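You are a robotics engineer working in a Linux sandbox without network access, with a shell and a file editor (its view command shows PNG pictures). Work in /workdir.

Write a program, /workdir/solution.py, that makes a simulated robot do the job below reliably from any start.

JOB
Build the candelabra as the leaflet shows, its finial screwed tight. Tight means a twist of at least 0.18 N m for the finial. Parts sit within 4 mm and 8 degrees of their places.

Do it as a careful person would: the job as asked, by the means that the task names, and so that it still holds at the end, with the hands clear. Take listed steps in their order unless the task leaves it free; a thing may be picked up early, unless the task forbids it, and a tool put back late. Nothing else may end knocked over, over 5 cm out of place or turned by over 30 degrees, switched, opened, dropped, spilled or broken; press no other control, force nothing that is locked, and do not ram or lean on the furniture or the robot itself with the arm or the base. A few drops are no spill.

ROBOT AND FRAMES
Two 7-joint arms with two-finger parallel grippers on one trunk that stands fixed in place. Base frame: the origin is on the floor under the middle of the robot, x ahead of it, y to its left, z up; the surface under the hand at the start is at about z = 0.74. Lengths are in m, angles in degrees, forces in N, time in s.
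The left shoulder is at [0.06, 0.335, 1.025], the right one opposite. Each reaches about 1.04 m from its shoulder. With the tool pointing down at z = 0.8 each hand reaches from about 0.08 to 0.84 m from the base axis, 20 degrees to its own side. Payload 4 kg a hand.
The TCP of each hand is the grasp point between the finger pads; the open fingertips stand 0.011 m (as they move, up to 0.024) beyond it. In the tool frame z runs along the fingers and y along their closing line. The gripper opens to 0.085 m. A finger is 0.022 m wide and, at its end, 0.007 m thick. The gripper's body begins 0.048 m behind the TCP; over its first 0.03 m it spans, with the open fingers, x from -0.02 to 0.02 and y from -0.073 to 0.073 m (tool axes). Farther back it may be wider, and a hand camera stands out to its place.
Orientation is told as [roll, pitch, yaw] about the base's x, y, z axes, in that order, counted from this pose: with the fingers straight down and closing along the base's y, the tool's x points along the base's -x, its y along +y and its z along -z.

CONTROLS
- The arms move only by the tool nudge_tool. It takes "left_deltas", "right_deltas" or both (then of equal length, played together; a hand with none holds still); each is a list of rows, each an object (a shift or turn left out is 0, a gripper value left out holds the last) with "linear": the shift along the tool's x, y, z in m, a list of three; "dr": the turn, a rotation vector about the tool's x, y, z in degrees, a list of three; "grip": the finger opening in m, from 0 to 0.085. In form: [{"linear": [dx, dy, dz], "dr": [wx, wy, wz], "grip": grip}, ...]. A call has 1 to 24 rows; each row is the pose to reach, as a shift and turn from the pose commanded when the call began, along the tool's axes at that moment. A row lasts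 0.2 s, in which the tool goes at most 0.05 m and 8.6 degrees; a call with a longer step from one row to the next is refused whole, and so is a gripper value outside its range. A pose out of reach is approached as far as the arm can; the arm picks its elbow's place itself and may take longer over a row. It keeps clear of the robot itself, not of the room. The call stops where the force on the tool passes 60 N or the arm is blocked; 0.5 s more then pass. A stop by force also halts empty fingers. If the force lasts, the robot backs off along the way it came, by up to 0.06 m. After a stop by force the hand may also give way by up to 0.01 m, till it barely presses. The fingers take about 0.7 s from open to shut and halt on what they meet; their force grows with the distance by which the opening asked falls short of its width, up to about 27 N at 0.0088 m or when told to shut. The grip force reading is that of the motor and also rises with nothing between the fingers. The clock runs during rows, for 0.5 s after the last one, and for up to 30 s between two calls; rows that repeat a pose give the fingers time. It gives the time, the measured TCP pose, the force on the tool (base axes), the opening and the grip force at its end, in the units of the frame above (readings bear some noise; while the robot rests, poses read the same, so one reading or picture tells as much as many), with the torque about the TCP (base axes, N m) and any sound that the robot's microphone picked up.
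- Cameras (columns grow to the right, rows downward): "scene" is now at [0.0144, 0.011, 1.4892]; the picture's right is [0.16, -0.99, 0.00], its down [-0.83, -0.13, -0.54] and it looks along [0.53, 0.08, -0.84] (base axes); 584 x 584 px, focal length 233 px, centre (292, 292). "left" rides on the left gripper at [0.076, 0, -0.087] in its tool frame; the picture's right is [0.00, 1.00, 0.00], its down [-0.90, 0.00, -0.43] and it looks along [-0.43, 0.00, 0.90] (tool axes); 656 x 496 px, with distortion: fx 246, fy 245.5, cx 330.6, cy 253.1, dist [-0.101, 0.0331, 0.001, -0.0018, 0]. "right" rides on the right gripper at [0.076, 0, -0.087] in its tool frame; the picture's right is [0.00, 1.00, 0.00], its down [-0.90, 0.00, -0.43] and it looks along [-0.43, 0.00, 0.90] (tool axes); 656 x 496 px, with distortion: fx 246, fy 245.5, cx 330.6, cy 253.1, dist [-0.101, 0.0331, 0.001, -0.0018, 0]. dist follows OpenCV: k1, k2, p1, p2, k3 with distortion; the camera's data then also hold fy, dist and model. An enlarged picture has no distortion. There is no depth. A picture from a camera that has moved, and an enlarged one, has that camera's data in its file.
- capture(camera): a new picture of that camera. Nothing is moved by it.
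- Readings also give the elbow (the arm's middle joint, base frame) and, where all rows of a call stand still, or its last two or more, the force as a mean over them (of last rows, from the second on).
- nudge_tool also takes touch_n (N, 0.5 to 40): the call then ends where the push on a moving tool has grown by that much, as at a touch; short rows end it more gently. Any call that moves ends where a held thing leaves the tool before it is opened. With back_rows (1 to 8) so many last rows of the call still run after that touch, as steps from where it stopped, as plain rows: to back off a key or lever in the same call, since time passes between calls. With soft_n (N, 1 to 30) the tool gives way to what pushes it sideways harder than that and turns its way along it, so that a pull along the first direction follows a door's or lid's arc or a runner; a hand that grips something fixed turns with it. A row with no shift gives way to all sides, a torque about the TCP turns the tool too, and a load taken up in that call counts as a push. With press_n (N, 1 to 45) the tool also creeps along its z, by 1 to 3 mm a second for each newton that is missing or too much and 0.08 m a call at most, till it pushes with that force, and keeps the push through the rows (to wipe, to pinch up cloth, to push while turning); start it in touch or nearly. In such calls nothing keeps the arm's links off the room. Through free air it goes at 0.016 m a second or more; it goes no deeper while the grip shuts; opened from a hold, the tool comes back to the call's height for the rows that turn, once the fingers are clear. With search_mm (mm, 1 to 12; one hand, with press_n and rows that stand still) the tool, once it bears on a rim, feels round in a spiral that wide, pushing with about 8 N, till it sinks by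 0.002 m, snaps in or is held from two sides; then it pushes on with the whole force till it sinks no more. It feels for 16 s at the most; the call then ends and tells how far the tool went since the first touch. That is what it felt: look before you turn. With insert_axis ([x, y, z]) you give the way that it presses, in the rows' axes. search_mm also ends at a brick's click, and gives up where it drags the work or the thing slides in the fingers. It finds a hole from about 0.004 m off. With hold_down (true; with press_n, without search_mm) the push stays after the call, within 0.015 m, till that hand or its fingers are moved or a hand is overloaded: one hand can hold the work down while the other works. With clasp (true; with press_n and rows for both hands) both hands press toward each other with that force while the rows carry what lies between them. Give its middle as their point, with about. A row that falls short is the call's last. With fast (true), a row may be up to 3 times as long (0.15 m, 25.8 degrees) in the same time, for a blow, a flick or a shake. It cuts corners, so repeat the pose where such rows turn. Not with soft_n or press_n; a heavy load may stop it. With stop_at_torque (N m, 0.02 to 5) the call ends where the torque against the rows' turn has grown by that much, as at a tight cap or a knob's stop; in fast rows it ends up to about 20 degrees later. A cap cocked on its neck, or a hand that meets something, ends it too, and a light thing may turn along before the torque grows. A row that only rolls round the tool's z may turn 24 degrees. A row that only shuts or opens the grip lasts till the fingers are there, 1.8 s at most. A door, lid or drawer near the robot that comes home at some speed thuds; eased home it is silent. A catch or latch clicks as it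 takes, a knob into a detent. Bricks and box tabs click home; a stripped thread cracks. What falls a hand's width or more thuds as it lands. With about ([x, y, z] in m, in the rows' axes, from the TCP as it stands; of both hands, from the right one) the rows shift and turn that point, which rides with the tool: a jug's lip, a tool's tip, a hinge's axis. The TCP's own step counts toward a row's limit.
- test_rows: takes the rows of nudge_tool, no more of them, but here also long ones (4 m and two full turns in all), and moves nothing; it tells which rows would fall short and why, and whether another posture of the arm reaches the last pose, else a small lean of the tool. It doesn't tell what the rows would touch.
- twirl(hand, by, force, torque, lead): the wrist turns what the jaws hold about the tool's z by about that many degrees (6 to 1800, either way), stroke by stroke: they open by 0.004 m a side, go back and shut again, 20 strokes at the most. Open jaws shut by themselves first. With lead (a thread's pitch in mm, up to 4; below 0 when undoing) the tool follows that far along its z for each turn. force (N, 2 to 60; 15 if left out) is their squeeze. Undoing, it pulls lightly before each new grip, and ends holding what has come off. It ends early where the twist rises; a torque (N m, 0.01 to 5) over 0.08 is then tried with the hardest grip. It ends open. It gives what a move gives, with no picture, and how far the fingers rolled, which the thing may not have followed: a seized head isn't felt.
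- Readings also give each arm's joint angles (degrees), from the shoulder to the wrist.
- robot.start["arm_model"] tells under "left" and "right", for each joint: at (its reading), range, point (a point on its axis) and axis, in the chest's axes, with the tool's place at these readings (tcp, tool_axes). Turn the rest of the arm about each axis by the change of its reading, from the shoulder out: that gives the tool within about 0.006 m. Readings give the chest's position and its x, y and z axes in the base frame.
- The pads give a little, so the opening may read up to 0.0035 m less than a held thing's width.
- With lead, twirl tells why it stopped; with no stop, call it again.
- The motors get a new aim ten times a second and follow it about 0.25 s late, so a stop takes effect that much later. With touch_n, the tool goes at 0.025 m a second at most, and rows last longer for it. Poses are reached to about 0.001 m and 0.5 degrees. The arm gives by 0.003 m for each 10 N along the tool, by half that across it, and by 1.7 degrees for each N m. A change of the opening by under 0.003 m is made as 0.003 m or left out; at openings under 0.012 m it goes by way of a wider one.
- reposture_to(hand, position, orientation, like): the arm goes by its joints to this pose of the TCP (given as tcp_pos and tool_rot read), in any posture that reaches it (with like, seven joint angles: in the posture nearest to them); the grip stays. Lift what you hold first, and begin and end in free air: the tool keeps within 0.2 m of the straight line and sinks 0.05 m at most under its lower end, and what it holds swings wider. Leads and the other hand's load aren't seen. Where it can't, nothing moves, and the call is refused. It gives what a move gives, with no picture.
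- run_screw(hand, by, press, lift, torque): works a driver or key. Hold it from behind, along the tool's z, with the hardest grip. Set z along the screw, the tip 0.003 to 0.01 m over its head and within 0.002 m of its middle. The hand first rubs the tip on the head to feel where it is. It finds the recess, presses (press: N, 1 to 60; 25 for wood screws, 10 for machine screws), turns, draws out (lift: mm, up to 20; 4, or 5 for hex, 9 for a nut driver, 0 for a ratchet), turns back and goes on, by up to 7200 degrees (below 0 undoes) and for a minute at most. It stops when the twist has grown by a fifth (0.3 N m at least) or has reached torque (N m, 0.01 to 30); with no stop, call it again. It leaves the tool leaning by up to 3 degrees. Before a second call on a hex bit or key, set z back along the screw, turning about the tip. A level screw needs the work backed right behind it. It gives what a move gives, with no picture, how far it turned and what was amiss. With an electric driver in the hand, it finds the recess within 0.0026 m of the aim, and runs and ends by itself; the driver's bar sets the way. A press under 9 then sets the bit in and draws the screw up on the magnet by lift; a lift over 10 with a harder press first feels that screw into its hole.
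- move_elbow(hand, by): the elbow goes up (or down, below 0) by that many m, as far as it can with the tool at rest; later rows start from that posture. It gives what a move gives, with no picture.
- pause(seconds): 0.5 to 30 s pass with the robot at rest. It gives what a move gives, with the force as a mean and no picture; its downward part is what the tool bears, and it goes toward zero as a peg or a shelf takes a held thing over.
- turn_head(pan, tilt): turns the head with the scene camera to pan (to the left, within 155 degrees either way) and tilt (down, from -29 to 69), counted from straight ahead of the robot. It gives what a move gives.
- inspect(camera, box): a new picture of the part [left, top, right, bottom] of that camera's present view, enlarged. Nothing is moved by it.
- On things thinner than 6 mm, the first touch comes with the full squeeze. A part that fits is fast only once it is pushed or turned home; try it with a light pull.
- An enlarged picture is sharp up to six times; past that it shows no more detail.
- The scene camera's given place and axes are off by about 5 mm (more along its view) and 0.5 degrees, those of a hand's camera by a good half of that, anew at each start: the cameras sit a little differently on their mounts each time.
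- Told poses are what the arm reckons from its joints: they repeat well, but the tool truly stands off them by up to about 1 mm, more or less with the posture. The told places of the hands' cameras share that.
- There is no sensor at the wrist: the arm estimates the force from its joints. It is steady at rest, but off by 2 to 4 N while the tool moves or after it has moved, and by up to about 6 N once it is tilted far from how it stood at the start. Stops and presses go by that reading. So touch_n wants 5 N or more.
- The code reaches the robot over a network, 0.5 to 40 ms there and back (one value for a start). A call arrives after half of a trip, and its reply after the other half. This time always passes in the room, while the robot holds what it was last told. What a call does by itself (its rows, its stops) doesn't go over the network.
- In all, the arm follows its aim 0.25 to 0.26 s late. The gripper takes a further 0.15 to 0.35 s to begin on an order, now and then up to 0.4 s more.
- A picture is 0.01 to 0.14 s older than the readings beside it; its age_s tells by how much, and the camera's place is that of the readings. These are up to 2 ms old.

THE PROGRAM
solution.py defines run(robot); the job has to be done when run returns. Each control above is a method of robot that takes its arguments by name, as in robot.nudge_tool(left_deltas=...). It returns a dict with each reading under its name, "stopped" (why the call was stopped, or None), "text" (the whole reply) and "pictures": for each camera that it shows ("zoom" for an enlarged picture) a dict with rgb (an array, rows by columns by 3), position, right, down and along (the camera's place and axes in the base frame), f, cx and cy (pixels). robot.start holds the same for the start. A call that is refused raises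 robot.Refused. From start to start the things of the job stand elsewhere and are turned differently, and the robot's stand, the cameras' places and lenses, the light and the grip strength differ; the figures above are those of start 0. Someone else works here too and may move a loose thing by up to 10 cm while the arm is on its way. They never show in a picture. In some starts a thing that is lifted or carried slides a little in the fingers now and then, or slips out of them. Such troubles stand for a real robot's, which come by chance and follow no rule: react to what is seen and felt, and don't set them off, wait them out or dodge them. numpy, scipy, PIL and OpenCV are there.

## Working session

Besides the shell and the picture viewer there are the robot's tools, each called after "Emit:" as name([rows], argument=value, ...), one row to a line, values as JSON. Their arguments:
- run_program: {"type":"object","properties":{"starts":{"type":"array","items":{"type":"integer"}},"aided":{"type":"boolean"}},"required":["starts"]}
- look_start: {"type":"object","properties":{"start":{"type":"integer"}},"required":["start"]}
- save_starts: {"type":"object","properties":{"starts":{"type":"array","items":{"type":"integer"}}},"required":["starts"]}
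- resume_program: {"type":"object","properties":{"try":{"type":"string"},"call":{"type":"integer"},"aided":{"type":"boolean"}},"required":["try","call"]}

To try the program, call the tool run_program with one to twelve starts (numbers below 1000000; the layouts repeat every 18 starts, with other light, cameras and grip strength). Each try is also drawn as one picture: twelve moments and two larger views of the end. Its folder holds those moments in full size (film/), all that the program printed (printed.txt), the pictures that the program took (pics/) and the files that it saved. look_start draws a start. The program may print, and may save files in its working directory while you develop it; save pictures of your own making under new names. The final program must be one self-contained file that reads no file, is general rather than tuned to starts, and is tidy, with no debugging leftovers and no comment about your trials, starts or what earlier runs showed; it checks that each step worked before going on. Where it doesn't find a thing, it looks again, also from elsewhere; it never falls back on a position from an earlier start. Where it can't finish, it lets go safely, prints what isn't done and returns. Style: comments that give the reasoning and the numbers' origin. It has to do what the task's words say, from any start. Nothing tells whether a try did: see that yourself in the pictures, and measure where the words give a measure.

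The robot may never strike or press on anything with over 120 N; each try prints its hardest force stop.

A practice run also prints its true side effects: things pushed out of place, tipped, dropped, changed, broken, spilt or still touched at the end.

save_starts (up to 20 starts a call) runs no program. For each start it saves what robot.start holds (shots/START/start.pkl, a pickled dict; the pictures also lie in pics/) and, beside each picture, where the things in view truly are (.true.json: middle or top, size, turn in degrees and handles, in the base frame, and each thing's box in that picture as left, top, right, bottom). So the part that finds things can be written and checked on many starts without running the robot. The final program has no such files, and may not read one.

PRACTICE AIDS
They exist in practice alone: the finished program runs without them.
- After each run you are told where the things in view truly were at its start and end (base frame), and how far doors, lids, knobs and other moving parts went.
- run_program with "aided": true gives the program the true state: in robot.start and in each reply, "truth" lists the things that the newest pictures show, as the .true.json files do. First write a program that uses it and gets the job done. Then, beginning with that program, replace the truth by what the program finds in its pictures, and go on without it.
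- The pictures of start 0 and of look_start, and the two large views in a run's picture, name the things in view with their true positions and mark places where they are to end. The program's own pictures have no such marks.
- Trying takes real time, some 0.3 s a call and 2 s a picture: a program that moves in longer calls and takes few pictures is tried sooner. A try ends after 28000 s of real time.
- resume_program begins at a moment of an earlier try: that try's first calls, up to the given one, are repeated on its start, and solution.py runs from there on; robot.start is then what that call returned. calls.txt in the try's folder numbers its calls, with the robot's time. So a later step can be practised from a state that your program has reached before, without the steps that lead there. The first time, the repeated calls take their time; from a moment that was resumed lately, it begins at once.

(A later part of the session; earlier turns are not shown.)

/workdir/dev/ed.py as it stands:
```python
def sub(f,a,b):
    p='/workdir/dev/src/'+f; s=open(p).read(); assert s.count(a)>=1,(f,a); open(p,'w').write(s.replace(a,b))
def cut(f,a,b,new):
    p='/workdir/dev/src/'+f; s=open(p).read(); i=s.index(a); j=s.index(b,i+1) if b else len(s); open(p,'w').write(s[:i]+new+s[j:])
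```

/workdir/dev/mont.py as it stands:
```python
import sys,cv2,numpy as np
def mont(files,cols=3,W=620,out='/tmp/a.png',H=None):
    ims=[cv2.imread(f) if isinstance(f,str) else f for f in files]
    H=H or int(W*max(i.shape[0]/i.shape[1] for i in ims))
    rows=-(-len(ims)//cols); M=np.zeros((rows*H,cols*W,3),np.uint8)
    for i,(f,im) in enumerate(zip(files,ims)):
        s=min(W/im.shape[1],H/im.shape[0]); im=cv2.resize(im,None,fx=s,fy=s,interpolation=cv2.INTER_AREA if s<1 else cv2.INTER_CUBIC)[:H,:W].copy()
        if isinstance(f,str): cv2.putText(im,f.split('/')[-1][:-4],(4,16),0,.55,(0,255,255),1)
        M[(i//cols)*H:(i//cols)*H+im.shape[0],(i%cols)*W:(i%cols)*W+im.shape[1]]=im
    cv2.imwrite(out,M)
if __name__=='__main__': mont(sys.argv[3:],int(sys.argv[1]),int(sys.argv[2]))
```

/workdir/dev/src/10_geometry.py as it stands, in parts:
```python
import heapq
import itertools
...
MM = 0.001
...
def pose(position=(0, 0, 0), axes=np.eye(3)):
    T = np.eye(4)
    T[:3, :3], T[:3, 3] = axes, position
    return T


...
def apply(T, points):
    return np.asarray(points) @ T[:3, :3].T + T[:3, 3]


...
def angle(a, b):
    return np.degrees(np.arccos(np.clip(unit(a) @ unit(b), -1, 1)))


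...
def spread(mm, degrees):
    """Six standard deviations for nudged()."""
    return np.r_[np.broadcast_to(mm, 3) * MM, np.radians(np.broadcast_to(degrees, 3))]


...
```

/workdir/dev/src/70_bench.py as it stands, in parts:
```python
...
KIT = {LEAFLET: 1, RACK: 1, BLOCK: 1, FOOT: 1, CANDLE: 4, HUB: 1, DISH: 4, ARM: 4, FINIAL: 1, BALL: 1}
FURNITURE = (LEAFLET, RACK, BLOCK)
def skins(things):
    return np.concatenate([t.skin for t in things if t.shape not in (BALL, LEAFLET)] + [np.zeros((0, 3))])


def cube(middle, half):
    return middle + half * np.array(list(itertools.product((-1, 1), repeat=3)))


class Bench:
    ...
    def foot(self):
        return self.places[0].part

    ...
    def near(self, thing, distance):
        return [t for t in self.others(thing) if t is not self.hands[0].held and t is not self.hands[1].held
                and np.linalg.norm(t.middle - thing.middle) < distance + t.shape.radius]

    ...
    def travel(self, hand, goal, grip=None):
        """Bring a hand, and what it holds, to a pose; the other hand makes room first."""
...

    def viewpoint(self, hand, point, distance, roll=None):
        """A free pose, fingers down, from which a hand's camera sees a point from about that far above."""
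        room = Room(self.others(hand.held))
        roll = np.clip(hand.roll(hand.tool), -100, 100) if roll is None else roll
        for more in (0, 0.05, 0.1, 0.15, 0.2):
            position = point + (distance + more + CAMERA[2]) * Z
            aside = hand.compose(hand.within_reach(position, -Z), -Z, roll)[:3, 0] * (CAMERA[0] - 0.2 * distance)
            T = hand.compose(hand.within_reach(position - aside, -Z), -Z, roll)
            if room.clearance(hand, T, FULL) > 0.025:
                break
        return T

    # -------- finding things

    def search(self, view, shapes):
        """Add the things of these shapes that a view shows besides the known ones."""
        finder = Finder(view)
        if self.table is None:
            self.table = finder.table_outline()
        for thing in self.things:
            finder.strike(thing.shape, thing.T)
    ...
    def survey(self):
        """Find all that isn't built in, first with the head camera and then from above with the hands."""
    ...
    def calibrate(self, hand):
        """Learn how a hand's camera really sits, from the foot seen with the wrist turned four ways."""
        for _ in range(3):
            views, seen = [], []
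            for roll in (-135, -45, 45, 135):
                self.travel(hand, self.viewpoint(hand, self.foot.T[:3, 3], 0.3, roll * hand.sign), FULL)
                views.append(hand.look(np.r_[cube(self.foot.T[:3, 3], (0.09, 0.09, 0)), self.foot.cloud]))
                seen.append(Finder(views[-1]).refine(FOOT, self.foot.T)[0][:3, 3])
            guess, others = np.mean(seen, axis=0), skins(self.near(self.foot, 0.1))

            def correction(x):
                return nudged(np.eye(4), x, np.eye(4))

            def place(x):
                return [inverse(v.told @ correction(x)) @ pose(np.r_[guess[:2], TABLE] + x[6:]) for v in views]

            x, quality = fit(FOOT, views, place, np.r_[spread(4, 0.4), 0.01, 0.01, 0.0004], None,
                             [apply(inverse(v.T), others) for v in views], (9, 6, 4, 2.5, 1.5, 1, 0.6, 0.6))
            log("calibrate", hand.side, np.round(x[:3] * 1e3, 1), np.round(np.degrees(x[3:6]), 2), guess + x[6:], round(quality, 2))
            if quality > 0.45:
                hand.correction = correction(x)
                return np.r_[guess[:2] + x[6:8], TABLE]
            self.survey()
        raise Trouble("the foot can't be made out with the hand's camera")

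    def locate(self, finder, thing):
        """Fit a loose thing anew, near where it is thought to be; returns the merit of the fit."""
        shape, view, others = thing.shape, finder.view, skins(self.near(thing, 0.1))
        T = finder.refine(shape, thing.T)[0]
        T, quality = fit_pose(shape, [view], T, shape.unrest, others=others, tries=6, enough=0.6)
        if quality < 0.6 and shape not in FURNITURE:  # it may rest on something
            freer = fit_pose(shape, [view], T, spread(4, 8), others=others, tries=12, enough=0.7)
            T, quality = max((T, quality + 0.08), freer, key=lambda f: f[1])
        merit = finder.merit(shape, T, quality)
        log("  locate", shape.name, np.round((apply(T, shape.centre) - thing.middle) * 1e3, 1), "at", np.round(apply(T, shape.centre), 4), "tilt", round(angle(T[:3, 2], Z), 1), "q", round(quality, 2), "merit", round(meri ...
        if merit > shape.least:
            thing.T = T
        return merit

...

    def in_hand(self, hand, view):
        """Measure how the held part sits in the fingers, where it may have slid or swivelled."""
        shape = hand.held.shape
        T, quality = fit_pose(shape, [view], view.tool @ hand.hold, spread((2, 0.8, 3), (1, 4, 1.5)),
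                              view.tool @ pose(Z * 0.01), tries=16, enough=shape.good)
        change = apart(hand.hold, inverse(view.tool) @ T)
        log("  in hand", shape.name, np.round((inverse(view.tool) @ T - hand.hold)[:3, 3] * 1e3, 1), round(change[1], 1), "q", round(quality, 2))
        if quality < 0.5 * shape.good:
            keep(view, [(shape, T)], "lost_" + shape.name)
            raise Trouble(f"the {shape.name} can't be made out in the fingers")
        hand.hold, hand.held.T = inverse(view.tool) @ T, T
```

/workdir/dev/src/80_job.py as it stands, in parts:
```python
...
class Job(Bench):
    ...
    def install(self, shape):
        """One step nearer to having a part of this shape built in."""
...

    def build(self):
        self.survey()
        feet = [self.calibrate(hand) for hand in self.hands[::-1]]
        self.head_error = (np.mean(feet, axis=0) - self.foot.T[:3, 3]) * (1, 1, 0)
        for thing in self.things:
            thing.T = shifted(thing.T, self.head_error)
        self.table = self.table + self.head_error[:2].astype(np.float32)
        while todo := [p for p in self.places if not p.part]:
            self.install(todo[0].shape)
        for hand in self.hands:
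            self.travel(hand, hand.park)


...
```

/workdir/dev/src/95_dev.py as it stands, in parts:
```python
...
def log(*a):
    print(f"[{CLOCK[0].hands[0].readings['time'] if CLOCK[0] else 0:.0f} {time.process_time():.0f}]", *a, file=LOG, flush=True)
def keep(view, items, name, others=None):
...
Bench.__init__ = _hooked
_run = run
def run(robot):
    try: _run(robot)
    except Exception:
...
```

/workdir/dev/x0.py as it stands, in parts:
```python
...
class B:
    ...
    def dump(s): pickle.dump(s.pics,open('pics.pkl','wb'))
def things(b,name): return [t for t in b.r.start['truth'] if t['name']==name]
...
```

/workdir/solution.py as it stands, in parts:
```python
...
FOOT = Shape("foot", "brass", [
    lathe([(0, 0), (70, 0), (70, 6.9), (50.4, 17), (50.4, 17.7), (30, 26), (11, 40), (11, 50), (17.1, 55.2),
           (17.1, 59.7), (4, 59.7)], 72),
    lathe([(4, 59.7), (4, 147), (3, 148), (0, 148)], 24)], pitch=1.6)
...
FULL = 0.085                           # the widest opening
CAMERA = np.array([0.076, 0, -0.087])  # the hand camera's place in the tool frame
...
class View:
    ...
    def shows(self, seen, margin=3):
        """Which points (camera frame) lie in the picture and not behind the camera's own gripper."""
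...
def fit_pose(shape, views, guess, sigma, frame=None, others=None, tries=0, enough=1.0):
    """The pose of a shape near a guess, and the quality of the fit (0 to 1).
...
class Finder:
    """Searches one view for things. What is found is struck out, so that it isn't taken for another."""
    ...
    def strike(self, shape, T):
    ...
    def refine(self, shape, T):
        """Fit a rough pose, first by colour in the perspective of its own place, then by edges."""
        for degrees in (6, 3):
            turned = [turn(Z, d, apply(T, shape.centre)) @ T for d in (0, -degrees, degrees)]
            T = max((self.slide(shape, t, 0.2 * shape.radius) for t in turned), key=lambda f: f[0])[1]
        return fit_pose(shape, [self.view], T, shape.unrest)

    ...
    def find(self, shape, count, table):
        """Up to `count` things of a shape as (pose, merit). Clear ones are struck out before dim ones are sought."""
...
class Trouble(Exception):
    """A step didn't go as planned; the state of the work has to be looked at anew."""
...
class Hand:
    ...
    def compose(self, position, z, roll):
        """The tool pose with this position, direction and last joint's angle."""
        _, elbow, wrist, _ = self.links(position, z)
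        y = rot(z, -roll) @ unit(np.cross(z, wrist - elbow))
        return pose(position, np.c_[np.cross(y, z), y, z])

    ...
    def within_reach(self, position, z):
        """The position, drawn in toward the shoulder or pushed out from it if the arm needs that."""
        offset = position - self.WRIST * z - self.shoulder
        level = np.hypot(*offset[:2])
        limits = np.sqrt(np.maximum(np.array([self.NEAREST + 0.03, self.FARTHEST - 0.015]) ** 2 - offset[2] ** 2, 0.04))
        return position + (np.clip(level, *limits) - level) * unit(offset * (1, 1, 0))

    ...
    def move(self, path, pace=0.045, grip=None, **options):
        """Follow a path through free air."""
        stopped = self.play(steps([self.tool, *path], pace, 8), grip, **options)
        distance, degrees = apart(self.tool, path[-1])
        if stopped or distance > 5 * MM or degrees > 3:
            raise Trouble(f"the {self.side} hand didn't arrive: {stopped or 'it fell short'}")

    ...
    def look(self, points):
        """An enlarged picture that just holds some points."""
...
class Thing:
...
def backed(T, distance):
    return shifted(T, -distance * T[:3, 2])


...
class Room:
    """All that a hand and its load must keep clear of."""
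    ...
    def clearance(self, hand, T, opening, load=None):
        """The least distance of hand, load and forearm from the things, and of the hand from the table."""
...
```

Emit:
run_program(starts=[0])

```text
start 0: the program ran to its end; ended at 128 s after 75 calls; force stops 0; side effects: none; picture: runs/008_start0/film.png
truly, at the start (base frame, m): candelabra foot middle [0.481, 0.051, 0.814], turned -47.0 degrees; crystal ball middle [0.274, 0.256, 0.765], turned 175.0 degrees; arm hub middle [0.487, 0.223, 0.753], turned 113.0 degrees; candle arm middle [0.396, -0.322, 0.768], turned 93.0 degrees; drip dish middle [0.281, 0.381, 0.749], turned -126.0 degrees; taper candle middle [0.324, 0.462, 0.81], turned -89.0 degrees; candle arm middle [0.309, 0.011, 0.768], turned 88.0 degrees; drip dish middle [0.351, 0.277, 0.749], turned -100.0 degrees; taper candle middle [0.382, 0.463, 0.81], turned -89.0 degrees; candle arm middle [0.562, -0.238, 0.768], turned 2.0 degrees; drip dish middle [0.459, 0.578, 0.749], turned 148.0 degrees; taper candle middle [0.44, 0.464, 0.81], turned -89.0 degrees; candle arm middle [0.66, 0.158, 0.768], turned 118.0 degrees; drip dish middle [0.41, 0.374, 0.749], turned -12.0 degrees; taper candle middle [0.498, 0.465, 0.81], turned -89.0 degrees; finial middle [0.6, 0.308, 0.753], turned -134.0 degrees
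truly, at the end (base frame, m): candelabra foot middle [0.481, 0.051, 0.814], turned -47.0 degrees; crystal ball middle [0.481, 0.052, 0.825], turned -175.0 degrees; arm hub middle [0.482, 0.051, 0.863], turned 109.0 degrees; candle arm middle [0.396, -0.322, 0.768], turned 93.0 degrees; drip dish middle [0.281, 0.381, 0.749], turned -126.0 degrees; taper candle middle [0.324, 0.462, 0.81], turned -89.0 degrees; candle arm middle [0.309, 0.011, 0.768], turned 88.0 degrees; drip dish middle [0.351, 0.277, 0.749], turned -100.0 degrees; taper candle middle [0.382, 0.463, 0.81], turned -89.0 degrees; candle arm middle [0.562, -0.238, 0.768], turned 2.0 degrees; drip dish middle [0.459, 0.578, 0.749], turned 148.0 degrees; taper candle middle [0.44, 0.464, 0.81], turned -89.0 degrees; candle arm middle [0.66, 0.158, 0.768], turned 118.0 degrees; drip dish middle [0.41, 0.374, 0.749], turned -12.0 degrees; taper candle middle [0.498, 0.465, 0.81], turned -89.0 degrees; finial middle [0.614, 0.308, 0.757], turned 172.0 degrees
^^^^^^^
  File "solution.py", line 1118, in travel
    hand.move(path[1:], grip=grip)
    ~~~~~~~~~^^^^^^^^^^^^^^^^^^^^^
  File "solution.py", line 786, in move
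    raise Trouble(f"the {self.side} hand didn't arrive: {stopped or 'it fell short'}")
<run_path>.Trouble: the left hand didn't arrive: stopped in row 4 (left hand): the held thing left the tool; the commanded pose is now the measured one
```

```bash
cd /workdir/runs/008_start0; cut -c1-230 log.txt; wc -l ../../dev/src/*; python3 ../../dev/mont.py 4 480 k*.jpg
```

```text
[16 2] found leaflet [([0.817, -0.143, 0.872], 0.46)]
[16 3] found rack [([0.413, -0.129, 0.754], 0.65)]
[16 4] found block [([0.409, 0.471, 0.756], 0.53)]
[16 4] found foot [([0.482, 0.057, 0.814], 0.51)]
[16 5] found candle [([0.322, 0.468, 0.812], 0), ([0.38, 0.469, 0.812], 0), ([0.438, 0.471, 0.812], 0), ([0.496, 0.472, 0.812], 0)]
[16 5] found hub [([0.487, 0.23, 0.753], 0.47)]
[16 5] found dish [([0.28, 0.388, 0.749], 0.77), ([0.409, 0.382, 0.749], 0.73), ([0.459, 0.588, 0.749], 0.73), ([0.35, 0.284, 0.749], 0.71)]
[16 13] found arm [([0.309, 0.017, 0.768], 0.53), ([0.396, -0.316, 0.769], 0.49), ([0.564, -0.232, 0.767], 0.45), ([0.661, 0.165, 0.768], 0.44)]
[16 14] found finial [([0.601, 0.316, 0.752], 0.38)]
[16 14] found ball [([0.274, 0.262, 0.765], 0.22)]
[46 15] calibrate right [-2.4 -2.4  0.5] [-0.18 -0.2   0.33] [0.48123707 0.05192464 0.74105514] 0.58
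[68 16] calibrate left [-5.  -2.7  2. ] [-0.    0.62 -0.67] [0.48267219 0.05093088 0.74259586] 0.59
[68 17] plan ball left tilt 30 30 roll 22 42 open 0.067 0.067 cost 1.1 to [0.482 0.051 0.8  ] True
[73 17]   locate dish [1.6 0.1 0.7] at [0.3517 0.278  0.7495] tilt 0.4 q 0.76 merit 0.7
[73 18]   locate ball [2.5 0.1 0.6] at [0.2759 0.2561 0.7657] tilt 0.3 q 0.6 merit 0.24
[73 18]     kept 1 look_ball
[73 19] plan ball left tilt 30 30 roll 23 42 open 0.067 0.067 cost 0.85 to [0.482 0.051 0.8  ] True
[80 19]   gripped 0.0484 q [13.3, 41.6, 9.1, 121.3, -18.4, 48.2, -0.2] roll 23 elbow off [-0.01 -0.08  0.01]
[84 19]   in hand ball [-0.4  0.   0.1] 0.2 q 0.65
[84 19]   base foot [0.4 1.4 0.4] 0.1 at [0.4823 0.0529 0.7404] q 0.8
[84 19]     kept 2 over_ball
[85 19]   above [ 0.2  0.  93.4]
[92 19]   lowered [ 0.1 -0.3  0.7] None [-0.5, -4.4, 3.1] q [25.1, 55.3, 8.4, 66.7, -25.5, 83.9, -31.3] roll 42 elbow off [-0.02 -0.05  0.  ]
[96 19]   seated ball [ 0.3 -0.3  0.3] 0.3 q 0.79
[96 19]     kept 3 seated_ball
[96 19] plan hub left tilt 0 0 roll 42 48 open 0.078 0.078 cost 0.48 to [0.482 0.053 0.85 ] True
[98 20]   locate hub [-0.3 -1.  -1.7] at [0.4862 0.223  0.7512] tilt 0.0 q 0.69 merit 0.55
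[98 20]     kept 4 look_hub
[98 20] plan hub left tilt 0 0 roll 42 48 open 0.078 0.078 cost 0.45 to [0.482 0.053 0.85 ] True
[104 20]   gripped 0.0592 q [21.0, 40.9, 10.2, 108.0, -12.5, 32.1, -11.3] roll 42 elbow off [-0.02 -0.08  0.  ]
[108 21]   in hand hub [ 0.1  0.3 -1.1] 0.8 q 0.75
[108 21]   base foot [-0.  -1.4 -0.4] 0.2 at [0.4823 0.0515 0.74  ] q 0.78
[108 21]     kept 5 over_hub
[110 21]   above [ 0.4  0.8 41.6]
[114 21]   lowered [-0.5 -0.2 -0.4] None [0.2, -2.1, 1.0] q [39.5, 36.4, 10.5, 88.6, -8.0, 56.3, -31.2] roll 47 elbow off [-0.04 -0.05  0.  ]
[116 21]   seated hub [-0.5 -0.2 -1.8] 0.4 q 0.8
[116 21]     kept 6 seated_hub
[116 21] plan finial left tilt 32 57 roll 38 -121 open 0.044 0.044 cost 2.87 to [ 0.65 -0.01  0.74] False
[120 21]   locate finial [-0.3 -2.3  0.5] at [0.6006 0.3075 0.7525] tilt 89.9 q 0.71 merit 0.47
[120 21]     kept 7 look_finial
[120 21] plan finial left tilt 33 57 roll 38 -120 open 0.044 0.044 cost 2.84 to [ 0.65 -0.01  0.74] False
[126 21]   gripped 0.026 q [-5.0, 70.2, 13.0, 46.4, -29.5, 93.5, -27.7] roll 38 elbow off [ 0.01 -0.05 -0.  ]
[128 22] Traceback (most recent call last):
  File "solution.py", line 1527, in run
    try: _run(robot)
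         ~~~~^^^^^^^
  File "solution.py", line 1497, in run
    Job(robot).build()
    ~~~~~~~~~~~~~~~~^^
  File "solution.py", line 1491, in build
    self.install(todo[0].shape)
    ~~~~~~~~~~~~^^^^^^^^^^^^^^^
  File "solution.py", line 1474, in install
    return self.set_down(plan)
           ~~~~~~~~~~~~~^^^^^^
  File "solution.py", line 1400, in set_down
    self.travel(hand, plan.over(plan.put))
    ~~~~~~~~~~~^^^^^^^^^^^^^^^^^^^^^^^^^^^
  File "solution.py", line 1118, in travel
    hand.move(path[1:], grip=grip)
    ~~~~~~~~~^^^^^^^^^^^^^^^^^^^^^
  File "solution.py", line 786, in move
    raise Trouble(f"the {self.side} hand didn't arrive: {stopped or 'it fell short'}")
<run_path>.Trouble: the left hand didn't arrive: stopped in row 4 (left hand): the held thing left the tool; the commanded pose is now the measured one

   85 ../../dev/src/10_geometry.py
  130 ../../dev/src/20_shapes.py
   44 ../../dev/src/25_gripper.py
  199 ../../dev/src/30_vision.py
  187 ../../dev/src/40_search.py
  168 ../../dev/src/50_hand.py
  238 ../../dev/src/60_plan.py
  217 ../../dev/src/70_bench.py
  229 ../../dev/src/80_job.py
   32 ../../dev/src/95_dev.py
 1529 total
```

View /tmp/a.png

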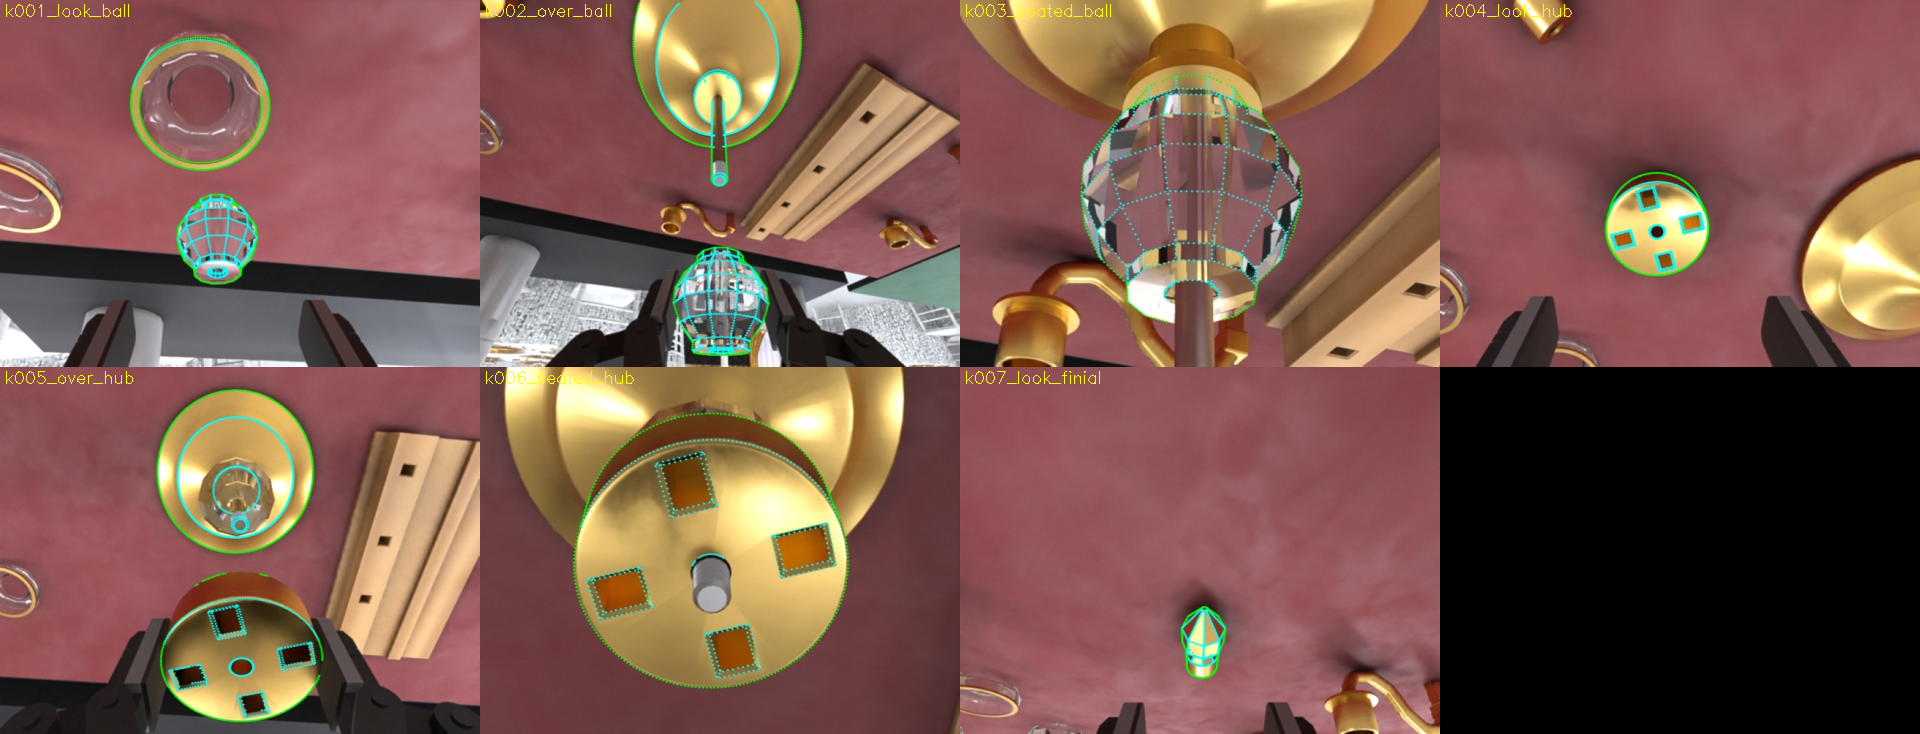

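```bash
cd /workdir/runs/008_start0; ls film; tail -8 calls.txt; python3 -c "
import cv2,glob
f=sorted(glob.glob('film/*'))
print([cv2.imread(x).shape for x in f][-3:])"; python3 ../../dev/mont.py 3 640 $(ls film/* | tail -3)
```

```text
00_0s.png
01_15s.png
02_35s.png
03_46s.png
04_61s.png
05_68s.png
06_78s.png
07_84s.png
08_96s.png
09_108s.png
10_115s.png
11_128s.png
68 119.5 s inspect
69 120.0 s test_rows
70 120.9 s nudge_tool
71 123.6 s nudge_tool
72 125.5 s nudge_tool
73 126.4 s nudge_tool
74 127.3 s nudge_tool
75 128.4 s nudge_tool
[(400, 640, 3), (400, 640, 3), (400, 640, 3)]
```

View /tmp/a.png

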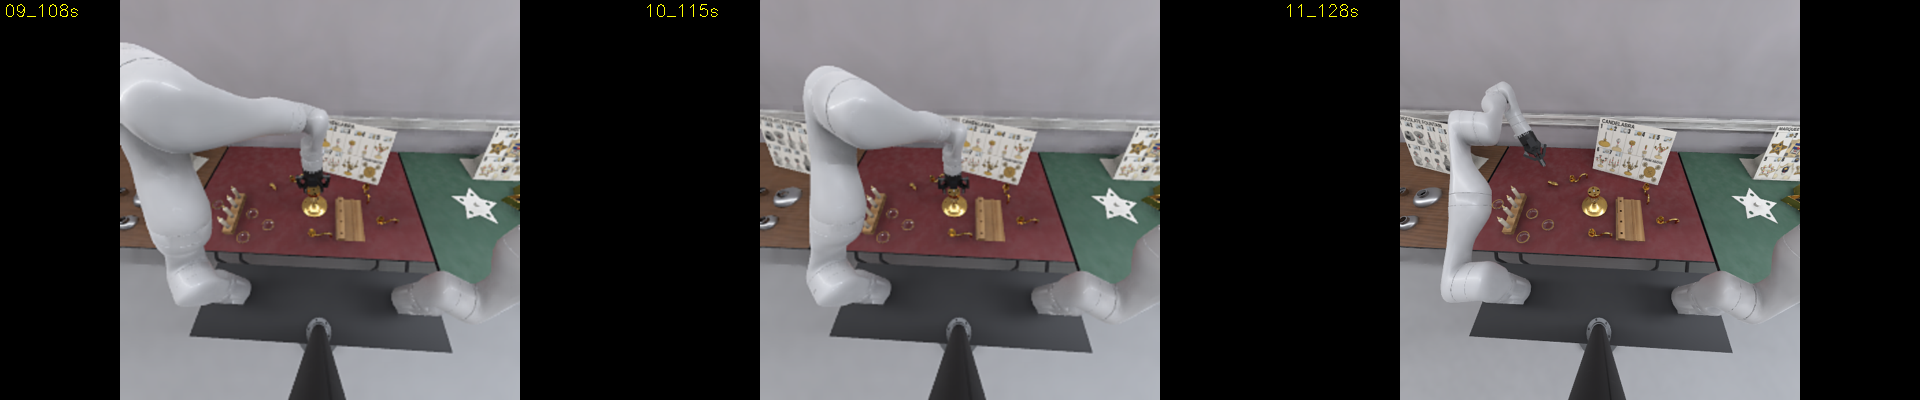

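```bash
cd /workdir/dev; cat > e1.py <<'E'
from ed import *
cut('70_bench.py','    def viewpoint(','    # -------- finding things','''    def viewpoint(self, hand, point, distance, roll=None, slant=(0.2, 0)):
        """A free pose, fingers down, with the camera about that far above a point.

        `slant` moves the camera along the tool's x and y, as a share of the distance.
        """
        room = Room(self.others(hand.held))
        roll = np.clip(hand.roll(hand.tool), -100, 100) if roll is None else roll
        for more in (0, 0.05, 0.1, 0.15, 0.2):
            position = point + (distance + more + CAMERA[2]) * Z
            axes = hand.compose(hand.within_reach(position, -Z), -Z, roll)[:3, :2]
            T = hand.compose(hand.within_reach(position + axes @ (distance * np.array(slant) - CAMERA[:2]), -Z), -Z, roll)
            if room.clearance(hand, T, FULL) > 0.025:
                break
        return T

''')
sub('70_bench.py','''            for roll in (-135, -45, 45, 135):
                self.travel(hand, self.viewpoint(hand, self.foot.T[:3, 3], 0.3, roll * hand.sign), FULL)
''','''            for roll, slant in ((-125, (0.3, 0.35)), (-45, (-0.1, -0.3)), (35, (0, 0.3)), (125, (0.3, -0.35))):
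                self.travel(hand, self.viewpoint(hand, self.foot.T[:3, 3], 0.28, roll * hand.sign, slant), FULL)
''')
sub('70_bench.py','''            log("calibrate"''','''            for v, T in zip(views, place(x)): keep(v, [(FOOT, v.T @ T)], "cal")
            log("calibrate"''')
sub('70_bench.py','guess + x[6:], round','np.round(guess + x[6:], 4), round')
cut('70_bench.py','    def locate(','    def in_hand(','''    def locate(self, finder, thing, guess):
        """Fit a loose thing anew near a guess; returns the merit of the fit and the pose."""
        shape, view, others = thing.shape, finder.view, skins(self.near(thing, 0.1))
        T = finder.refine(shape, guess)[0]
        T, quality = fit_pose(shape, [view], T, shape.unrest, others=others, tries=6, enough=shape.good)
        if quality < shape.good and shape not in FURNITURE:  # it may rest on something
            freer = fit_pose(shape, [view], T, spread(4, 8), others=others, tries=12, enough=0.7)
            T, quality = max((T, quality + 0.08), freer, key=lambda f: f[1])
        merit = finder.merit(shape, T, quality)
        log("  locate", shape.name, np.round((apply(T, shape.centre) - thing.middle) * 1e3, 1), "at", np.round(apply(T, shape.centre), 4), "tilt", round(angle(T[:3, 2], Z), 1), "q", round(quality, 2), "merit", round(merit, 2))
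        return merit, T

    def close_look(self, hand, thing):
        """Look at a loose thing and its neighbours from where the hand is; tells whether it is still there."""
        view = hand.look(np.r_[cube(thing.middle, (0.09, 0.09, 0)), thing.cloud])
        finder, shape = Finder(view), thing.shape
        neighbours = self.near(thing, 0.07)
        for other in neighbours:
            if other not in self.built and view.shows(apply(finder.seen_from, other.cloud)).mean() > 0.4:
                merit, T = self.locate(finder, other, other.T)
                if merit > other.shape.least:
                    other.T = T
        merit, T = self.locate(finder, thing, thing.T)
        if merit < 2 * shape.least:  # it may lie otherwise than it seemed from afar
            for other in neighbours:
                finder.strike(other.shape, other.T)
            square = cv2.convexHull(cube(thing.middle, 0.04 + shape.radius)[:, :2].astype(np.float32))
            fits = [self.locate(finder, thing, guess) for guess, _ in Finder.find(finder.copy(), shape, 1, square)]
            merit, T = max([(merit, T)] + fits, key=lambda f: f[0])
        keep(view, [(shape, T)] + [(t.shape, t.T) for t in neighbours], "look_" + shape.name)
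        if merit > shape.least:
            thing.T = T
        return merit > shape.least

''')
sub('70_bench.py','Finder.find(finder.copy(), shape, 1, square)','copy.deepcopy(finder).find(shape, 1, square)')
sub('10_geometry.py','import heapq','import copy\nimport heapq')
sub('80_job.py','''            self.install(todo[0].shape)
''','''            checkpoint(self)
            try:
                self.install(todo[0].shape)
            except Trouble as trouble:
                log("TROUBLE", trouble)
                troubles += 1
                if troubles > 3:
                    raise
                self.recover()
''')
sub('80_job.py','''    def build(self):
        self.survey()
''','''    def recover(self):
        """Free the hands, and find out anew where everything is."""
        for hand in self.hands:
            if hand.held and hand.opening < 4 * MM:
                self.things.remove(hand.held)
                hand.held = None
            if hand.held:
                raise Trouble("still holding")
            if Room(self.things).clearance(hand, hand.tool, hand.opening) < 0.02:
                hand.move([backed(hand.tool, 0.05)], 0.01)
        self.survey()

    def prepare(self):
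        self.survey()
''')
sub('80_job.py','''        while todo :=''','''
    def build(self):
        self.prepare()
        troubles = 0
        while todo :=''')
sub('80_job.py','for hand in self.hands[::-1]]','for hand in self.hands[::-1]]')
s=open('src/95_dev.py').read()
s=s.replace('''_run = run
def run(robot):
    try: _run(robot)''','''class Counter:
    def __init__(s, r): s.r, s.n, s.start, s.Refused = r, 0, r.start, r.Refused
    def __getattr__(s, name):
        def f(**k):
            s.n += 1
            return getattr(s.r, name)(**k)
        return f
def checkpoint(job):
    n = job.robot.n
    st = dict(things=[(t.shape.name, t.T) for t in job.things], places=[job.things.index(p.part) if p.part else None for p in job.places],
              table=job.table, head=job.head_error, corr=[h.correction for h in job.hands], readings={k: v for k, v in job.hands[0].readings.items() if k.startswith(("left", "right", "time"))}, n=n)
    pickle.dump(st, open(f"state{n}.pkl", "wb")); log("CHECKPOINT", n)
STATE = None
#STATE
if STATE:
    def _prepare(job):
        import base64
        st = pickle.loads(base64.b64decode(STATE)); S = {s.name: s for s in KIT}
        job.things = [Thing(S[n], T) for n, T in st["things"]]
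        for p, i in zip(job.places, st["places"]): p.part = None if i is None else job.things[i]
        job.table, job.head_error = st["table"], st["head"]
        for h, c in zip(job.hands, st["corr"]): h.correction = c
    Job.prepare = _prepare
_run = run
def run(robot):
    robot = Counter(robot)
    if STATE:
        import base64
        st = pickle.loads(base64.b64decode(STATE)); robot.start = st["readings"]; robot.n = st["n"]
    try: _run(robot)''')
open('src/95_dev.py','w').write(s)
E
python3 e1.py; cat > mk.sh <<'E'
#!/bin/sh
# mk.sh [RUN CALL] : development build, optionally with a saved state
cd /workdir/dev; cat src/*.py > ../solution.py
if [ -n "$1" ]; then python3 -c "
import base64;s=open('../solution.py').read()
open('../solution.py','w').write(s.replace('#STATE','STATE='+repr(base64.b64encode(open('../runs/$1/state$2.pkl','rb').read()))))"; fi
python3 -m py_compile ../solution.py && wc -l ../solution.py
E
./mk.sh
```

```text
1593 ../solution.py
```

Emit:
run_program(starts=[0,3,7,10])

```text
start 0: the program ran to its end; ended at 411 s after 158 calls; force stops 0; side effects: cd arm3 is still touched; picture: runs/009_start0/film.png
truly, at the start (base frame, m): candelabra foot middle [0.481, 0.051, 0.814], turned -47.0 degrees; crystal ball middle [0.274, 0.256, 0.765], turned 175.0 degrees; arm hub middle [0.487, 0.223, 0.753], turned 113.0 degrees; candle arm middle [0.396, -0.322, 0.768], turned 93.0 degrees; drip dish middle [0.281, 0.381, 0.749], turned -126.0 degrees; taper candle middle [0.324, 0.462, 0.81], turned -89.0 degrees; candle arm middle [0.309, 0.011, 0.768], turned 88.0 degrees; drip dish middle [0.351, 0.277, 0.749], turned -100.0 degrees; taper candle middle [0.382, 0.463, 0.81], turned -89.0 degrees; candle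 arm middle [0.562, -0.238, 0.768], turned 2.0 degrees; drip dish middle [0.459, 0.578, 0.749], turned 148.0 degrees; taper candle middle [0.44, 0.464, 0.81], turned -89.0 degrees; candle arm middle [0.66, 0.158, 0.768], turned 118.0 degrees; drip dish middle [0.41, 0.374, 0.749], turned -12.0 degrees; taper candle middle [0.498, 0.465, 0.81], turned -89.0 degrees; finial middle [0.6, 0.308, 0.753], turned -134.0 degrees
truly, at the end (base frame, m): candelabra foot middle [0.481, 0.051, 0.814], turned -47.0 degrees; crystal ball middle [0.481, 0.051, 0.825], turned -168.0 degrees; arm hub middle [0.482, 0.051, 0.863], turned 110.0 degrees; candle arm middle [0.396, -0.322, 0.768], turned 93.0 degrees; drip dish middle [0.281, 0.381, 0.749], turned -126.0 degrees; taper candle middle [0.324, 0.462, 0.81], turned -89.0 degrees; candle arm middle [0.457, 0.118, 0.885], turned 110.0 degrees; drip dish middle [0.351, 0.277, 0.749], turned -100.0 degrees; taper candle middle [0.382, 0.463, 0.81], turned -89.0 degrees; candle arm middle [0.562, -0.238, 0.768], turned 2.0 degrees; drip dish middle [0.459, 0.578, 0.749], turned 148.0 degrees; taper candle middle [0.44, 0.464, 0.81], turned -89.0 degrees; candle arm middle [0.416, 0.027, 0.917], turned -160.0 degrees; drip dish middle [0.41, 0.374, 0.749], turned -12.0 degrees; taper candle middle [0.498, 0.465, 0.81], turned -89.0 degrees; finial middle [0.481, 0.051, 0.906], turned 50.0 degrees
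d:

Traceback (most recent call last):
  File "solution.py", line 1591, in run
    try: _run(robot)
         ~~~~^^^^^^^
  File "solution.py", line 1534, in run
    Job(robot).build()
    ~~~~~~~~~~~~~~~~^^
  File "solution.py", line 1528, in build
    self.recover()
    ~~~~~~~~~~~~^^
  File "solution.py", line 1503, in recover
    raise Trouble("still holding")
<run_path>.Trouble: still holding

start 3: the program ran to its end; ended at 387 s after 142 calls; force stops 0; side effects: cd arm3 is still touched; picture: runs/009_start3/film.png
truly, at the start (base frame, m): candelabra foot middle [0.452, 0.0, 0.814], turned -90.0 degrees; crystal ball middle [0.447, 0.234, 0.765], turned 168.0 degrees; arm hub middle [0.447, 0.131, 0.753], turned -59.0 degrees; candle arm middle [0.273, -0.189, 0.768], turned -104.0 degrees; drip dish middle [0.423, 0.491, 0.749], turned -106.0 degrees; taper candle middle [0.443, 0.328, 0.81], turned -84.0 degrees; candle arm middle [0.588, -0.278, 0.768], turned -110.0 degrees; drip dish middle [0.633, 0.053, 0.749], turned -119.0 degrees; taper candle middle [0.501, 0.334, 0.81], turned -84.0 degrees; candle arm middle [0.289, -0.017, 0.768], turned -16.0 degrees; drip dish middle [0.618, 0.454, 0.749], turned 165.0 degrees; taper candle middle [0.559, 0.34, 0.81], turned -84.0 degrees; candle arm middle [0.612, -0.025, 0.768], turned -177.0 degrees; drip dish middle [0.582, 0.247, 0.749], turned 86.0 degrees; taper candle middle [0.616, 0.345, 0.81], turned -84.0 degrees; finial middle [0.359, 0.225, 0.753], turned 131.0 degrees
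truly, at the end (base frame, m): candelabra foot middle [0.452, 0.0, 0.814], turned -90.0 degrees; crystal ball middle [0.452, 0.0, 0.825], turned -153.0 degrees; arm hub middle [0.452, 0.0, 0.863], turned -85.0 degrees; candle arm middle [0.273, -0.189, 0.768], turned -104.0 degrees; drip dish middle [0.423, 0.491, 0.749], turned -106.0 degrees; taper candle middle [0.443, 0.328, 0.81], turned -84.0 degrees; candle arm middle [0.588, -0.278, 0.768], turned -110.0 degrees; drip dish middle [0.633, 0.053, 0.749], turned -119.0 degrees; taper candle middle [0.501, 0.334, 0.81], turned -84.0 degrees; candle arm middle [0.289, -0.017, 0.768], turned -16.0 degrees; drip dish middle [0.618, 0.454, 0.749], turned 165.0 degrees; taper candle middle [0.559, 0.34, 0.81], turned -84.0 degrees; candle arm middle [0.382, -0.008, 0.917], turned -175.0 degrees; drip dish middle [0.582, 0.247, 0.749], turned 86.0 degrees; taper candle middle [0.616, 0.345, 0.81], turned -84.0 degrees; finial middle [0.452, 0.0, 0.906], turned -163.0 degrees
d:

Traceback (most recent call last):
  File "solution.py", line 1591, in run
    try: _run(robot)
         ~~~~^^^^^^^
  File "solution.py", line 1534, in run
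    Job(robot).build()
    ~~~~~~~~~~~~~~~~^^
  File "solution.py", line 1528, in build
    self.recover()
    ~~~~~~~~~~~~^^
  File "solution.py", line 1503, in recover
    raise Trouble("still holding")
<run_path>.Trouble: still holding

start 7: the program ran to its end; ended at 10 s after 5 calls; force stops 0; side effects: none; picture: runs/009_start7/film.png
truly, at the start (base frame, m): candelabra foot middle [0.509, 0.043, 0.814], turned 36.0 degrees; crystal ball middle [0.377, -0.099, 0.765], turned 96.0 degrees; arm hub middle [0.434, 0.437, 0.753], turned 77.0 degrees; candle arm middle [0.418, -0.2, 0.773], turned -173.0 degrees; drip dish middle [0.522, 0.27, 0.749], turned -54.0 degrees; taper candle middle [0.375, 0.36, 0.81], turned -90.0 degrees; candle arm middle [0.689, 0.009, 0.768], turned -79.0 degrees; drip dish middle [0.339, 0.199, 0.749], turned 139.0 degrees; taper candle middle [0.433, 0.36, 0.81], turned -90.0 degrees; candle arm middle [0.344, 0.055, 0.768], turned -174.0 degrees; drip dish middle [0.618, 0.215, 0.749], turned -88.0 degrees; taper candle middle [0.491, 0.36, 0.81], turned -90.0 degrees; candle arm middle [0.567, -0.383, 0.768], turned 117.0 degrees; drip dish middle [0.735, 0.107, 0.749], turned 180.0 degrees; taper candle middle [0.549, 0.36, 0.81], turned -90.0 degrees; finial middle [0.649, -0.17, 0.753], turned -135.0 degrees
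truly, at the end (base frame, m): candelabra foot middle [0.509, 0.043, 0.814], turned 36.0 degrees; crystal ball middle [0.377, -0.099, 0.765], turned 96.0 degrees; arm hub middle [0.434, 0.437, 0.753], turned 77.0 degrees; candle arm middle [0.418, -0.2, 0.773], turned -173.0 degrees; drip dish middle [0.522, 0.27, 0.749], turned -54.0 degrees; taper candle middle [0.375, 0.36, 0.81], turned -90.0 degrees; candle arm middle [0.689, 0.009, 0.768], turned -79.0 degrees; drip dish middle [0.339, 0.199, 0.749], turned 139.0 degrees; taper candle middle [0.433, 0.36, 0.81], turned -90.0 degrees; candle arm middle [0.344, 0.055, 0.768], turned -174.0 degrees; drip dish middle [0.618, 0.215, 0.749], turned -88.0 degrees; taper candle middle [0.491, 0.36, 0.81], turned -90.0 degrees; candle arm middle [0.567, -0.383, 0.768], turned 117.0 degrees; drip dish middle [0.735, 0.107, 0.749], turned 180.0 degrees; taper candle middle [0.549, 0.36, 0.81], turned -90.0 degrees; finial middle [0.649, -0.17, 0.753], turned -135.0 degrees
 in head_view
    self.travel(hand, hand.park)
    ~~~~~~~~~~~^^^^^^^^^^^^^^^^^
  File "solution.py", line 1119, in travel
    hand.move(path[1:], grip=grip)
    ~~~~~~~~~^^^^^^^^^^^^^^^^^^^^^
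  File "solution.py", line 787, in move
    raise Trouble(f"the {self.side} hand didn't arrive: {stopped or 'it fell short'}")
<run_path>.Trouble: the right hand didn't arrive: the arm fell short of its way

start 10: the program ran to its end; ended at 382 s after 131 calls; force stops 0; side effects: cd arm2 is still touched; picture: runs/009_start10/film.png
truly, at the start (base frame, m): candelabra foot middle [0.491, -0.033, 0.814], turned -98.0 degrees; crystal ball middle [0.515, 0.142, 0.765], turned 42.0 degrees; arm hub middle [0.816, 0.204, 0.753], turned 146.0 degrees; candle arm middle [0.328, -0.231, 0.769], turned 166.0 degrees; drip dish middle [0.565, 0.238, 0.749], turned 126.0 degrees; taper candle middle [0.425, 0.362, 0.81], turned -90.0 degrees; candle arm middle [0.427, -0.245, 0.778], turned -92.0 degrees; drip dish middle [0.337, 0.194, 0.749], turned 78.0 degrees; taper candle middle [0.483, 0.362, 0.81], turned -90.0 degrees; candle arm middle [0.336, -0.114, 0.768], turned 152.0 degrees; drip dish middle [0.623, -0.028, 0.749], turned 160.0 degrees; taper candle middle [0.541, 0.362, 0.81], turned -90.0 degrees; candle arm middle [0.637, -0.31, 0.768], turned 85.0 degrees; drip dish middle [0.703, 0.123, 0.749], turned -53.0 degrees; taper candle middle [0.599, 0.362, 0.81], turned -90.0 degrees; finial middle [0.413, 0.204, 0.753], turned -119.0 degrees
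truly, at the end (base frame, m): candelabra foot middle [0.491, -0.033, 0.814], turned -98.0 degrees; crystal ball middle [0.491, -0.033, 0.825], turned 20.0 degrees; arm hub middle [0.491, -0.033, 0.863], turned 95.0 degrees; candle arm middle [0.328, -0.231, 0.769], turned 166.0 degrees; drip dish middle [0.565, 0.238, 0.749], turned 126.0 degrees; taper candle middle [0.425, 0.362, 0.81], turned -90.0 degrees; candle arm middle [0.427, -0.245, 0.778], turned -92.0 degrees; drip dish middle [0.337, 0.194, 0.749], turned 78.0 degrees; taper candle middle [0.483, 0.362, 0.81], turned -90.0 degrees; candle arm middle [0.42, -0.039, 0.918], turned -176.0 degrees; drip dish middle [0.623, -0.028, 0.749], turned 160.0 degrees; taper candle middle [0.541, 0.362, 0.81], turned -90.0 degrees; candle arm middle [0.637, -0.31, 0.768], turned 85.0 degrees; drip dish middle [0.703, 0.123, 0.749], turned -53.0 degrees; taper candle middle [0.599, 0.362, 0.81], turned -90.0 degrees; finial middle [0.491, -0.033, 0.906], turned -149.0 degrees
d:

Traceback (most recent call last):
  File "solution.py", line 1591, in run
    try: _run(robot)
         ~~~~^^^^^^^
  File "solution.py", line 1534, in run
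    Job(robot).build()
    ~~~~~~~~~~~~~~~~^^
  File "solution.py", line 1528, in build
    self.recover()
    ~~~~~~~~~~~~^^
  File "solution.py", line 1503, in recover
    raise Trouble("still holding")
<run_path>.Trouble: still holding
```

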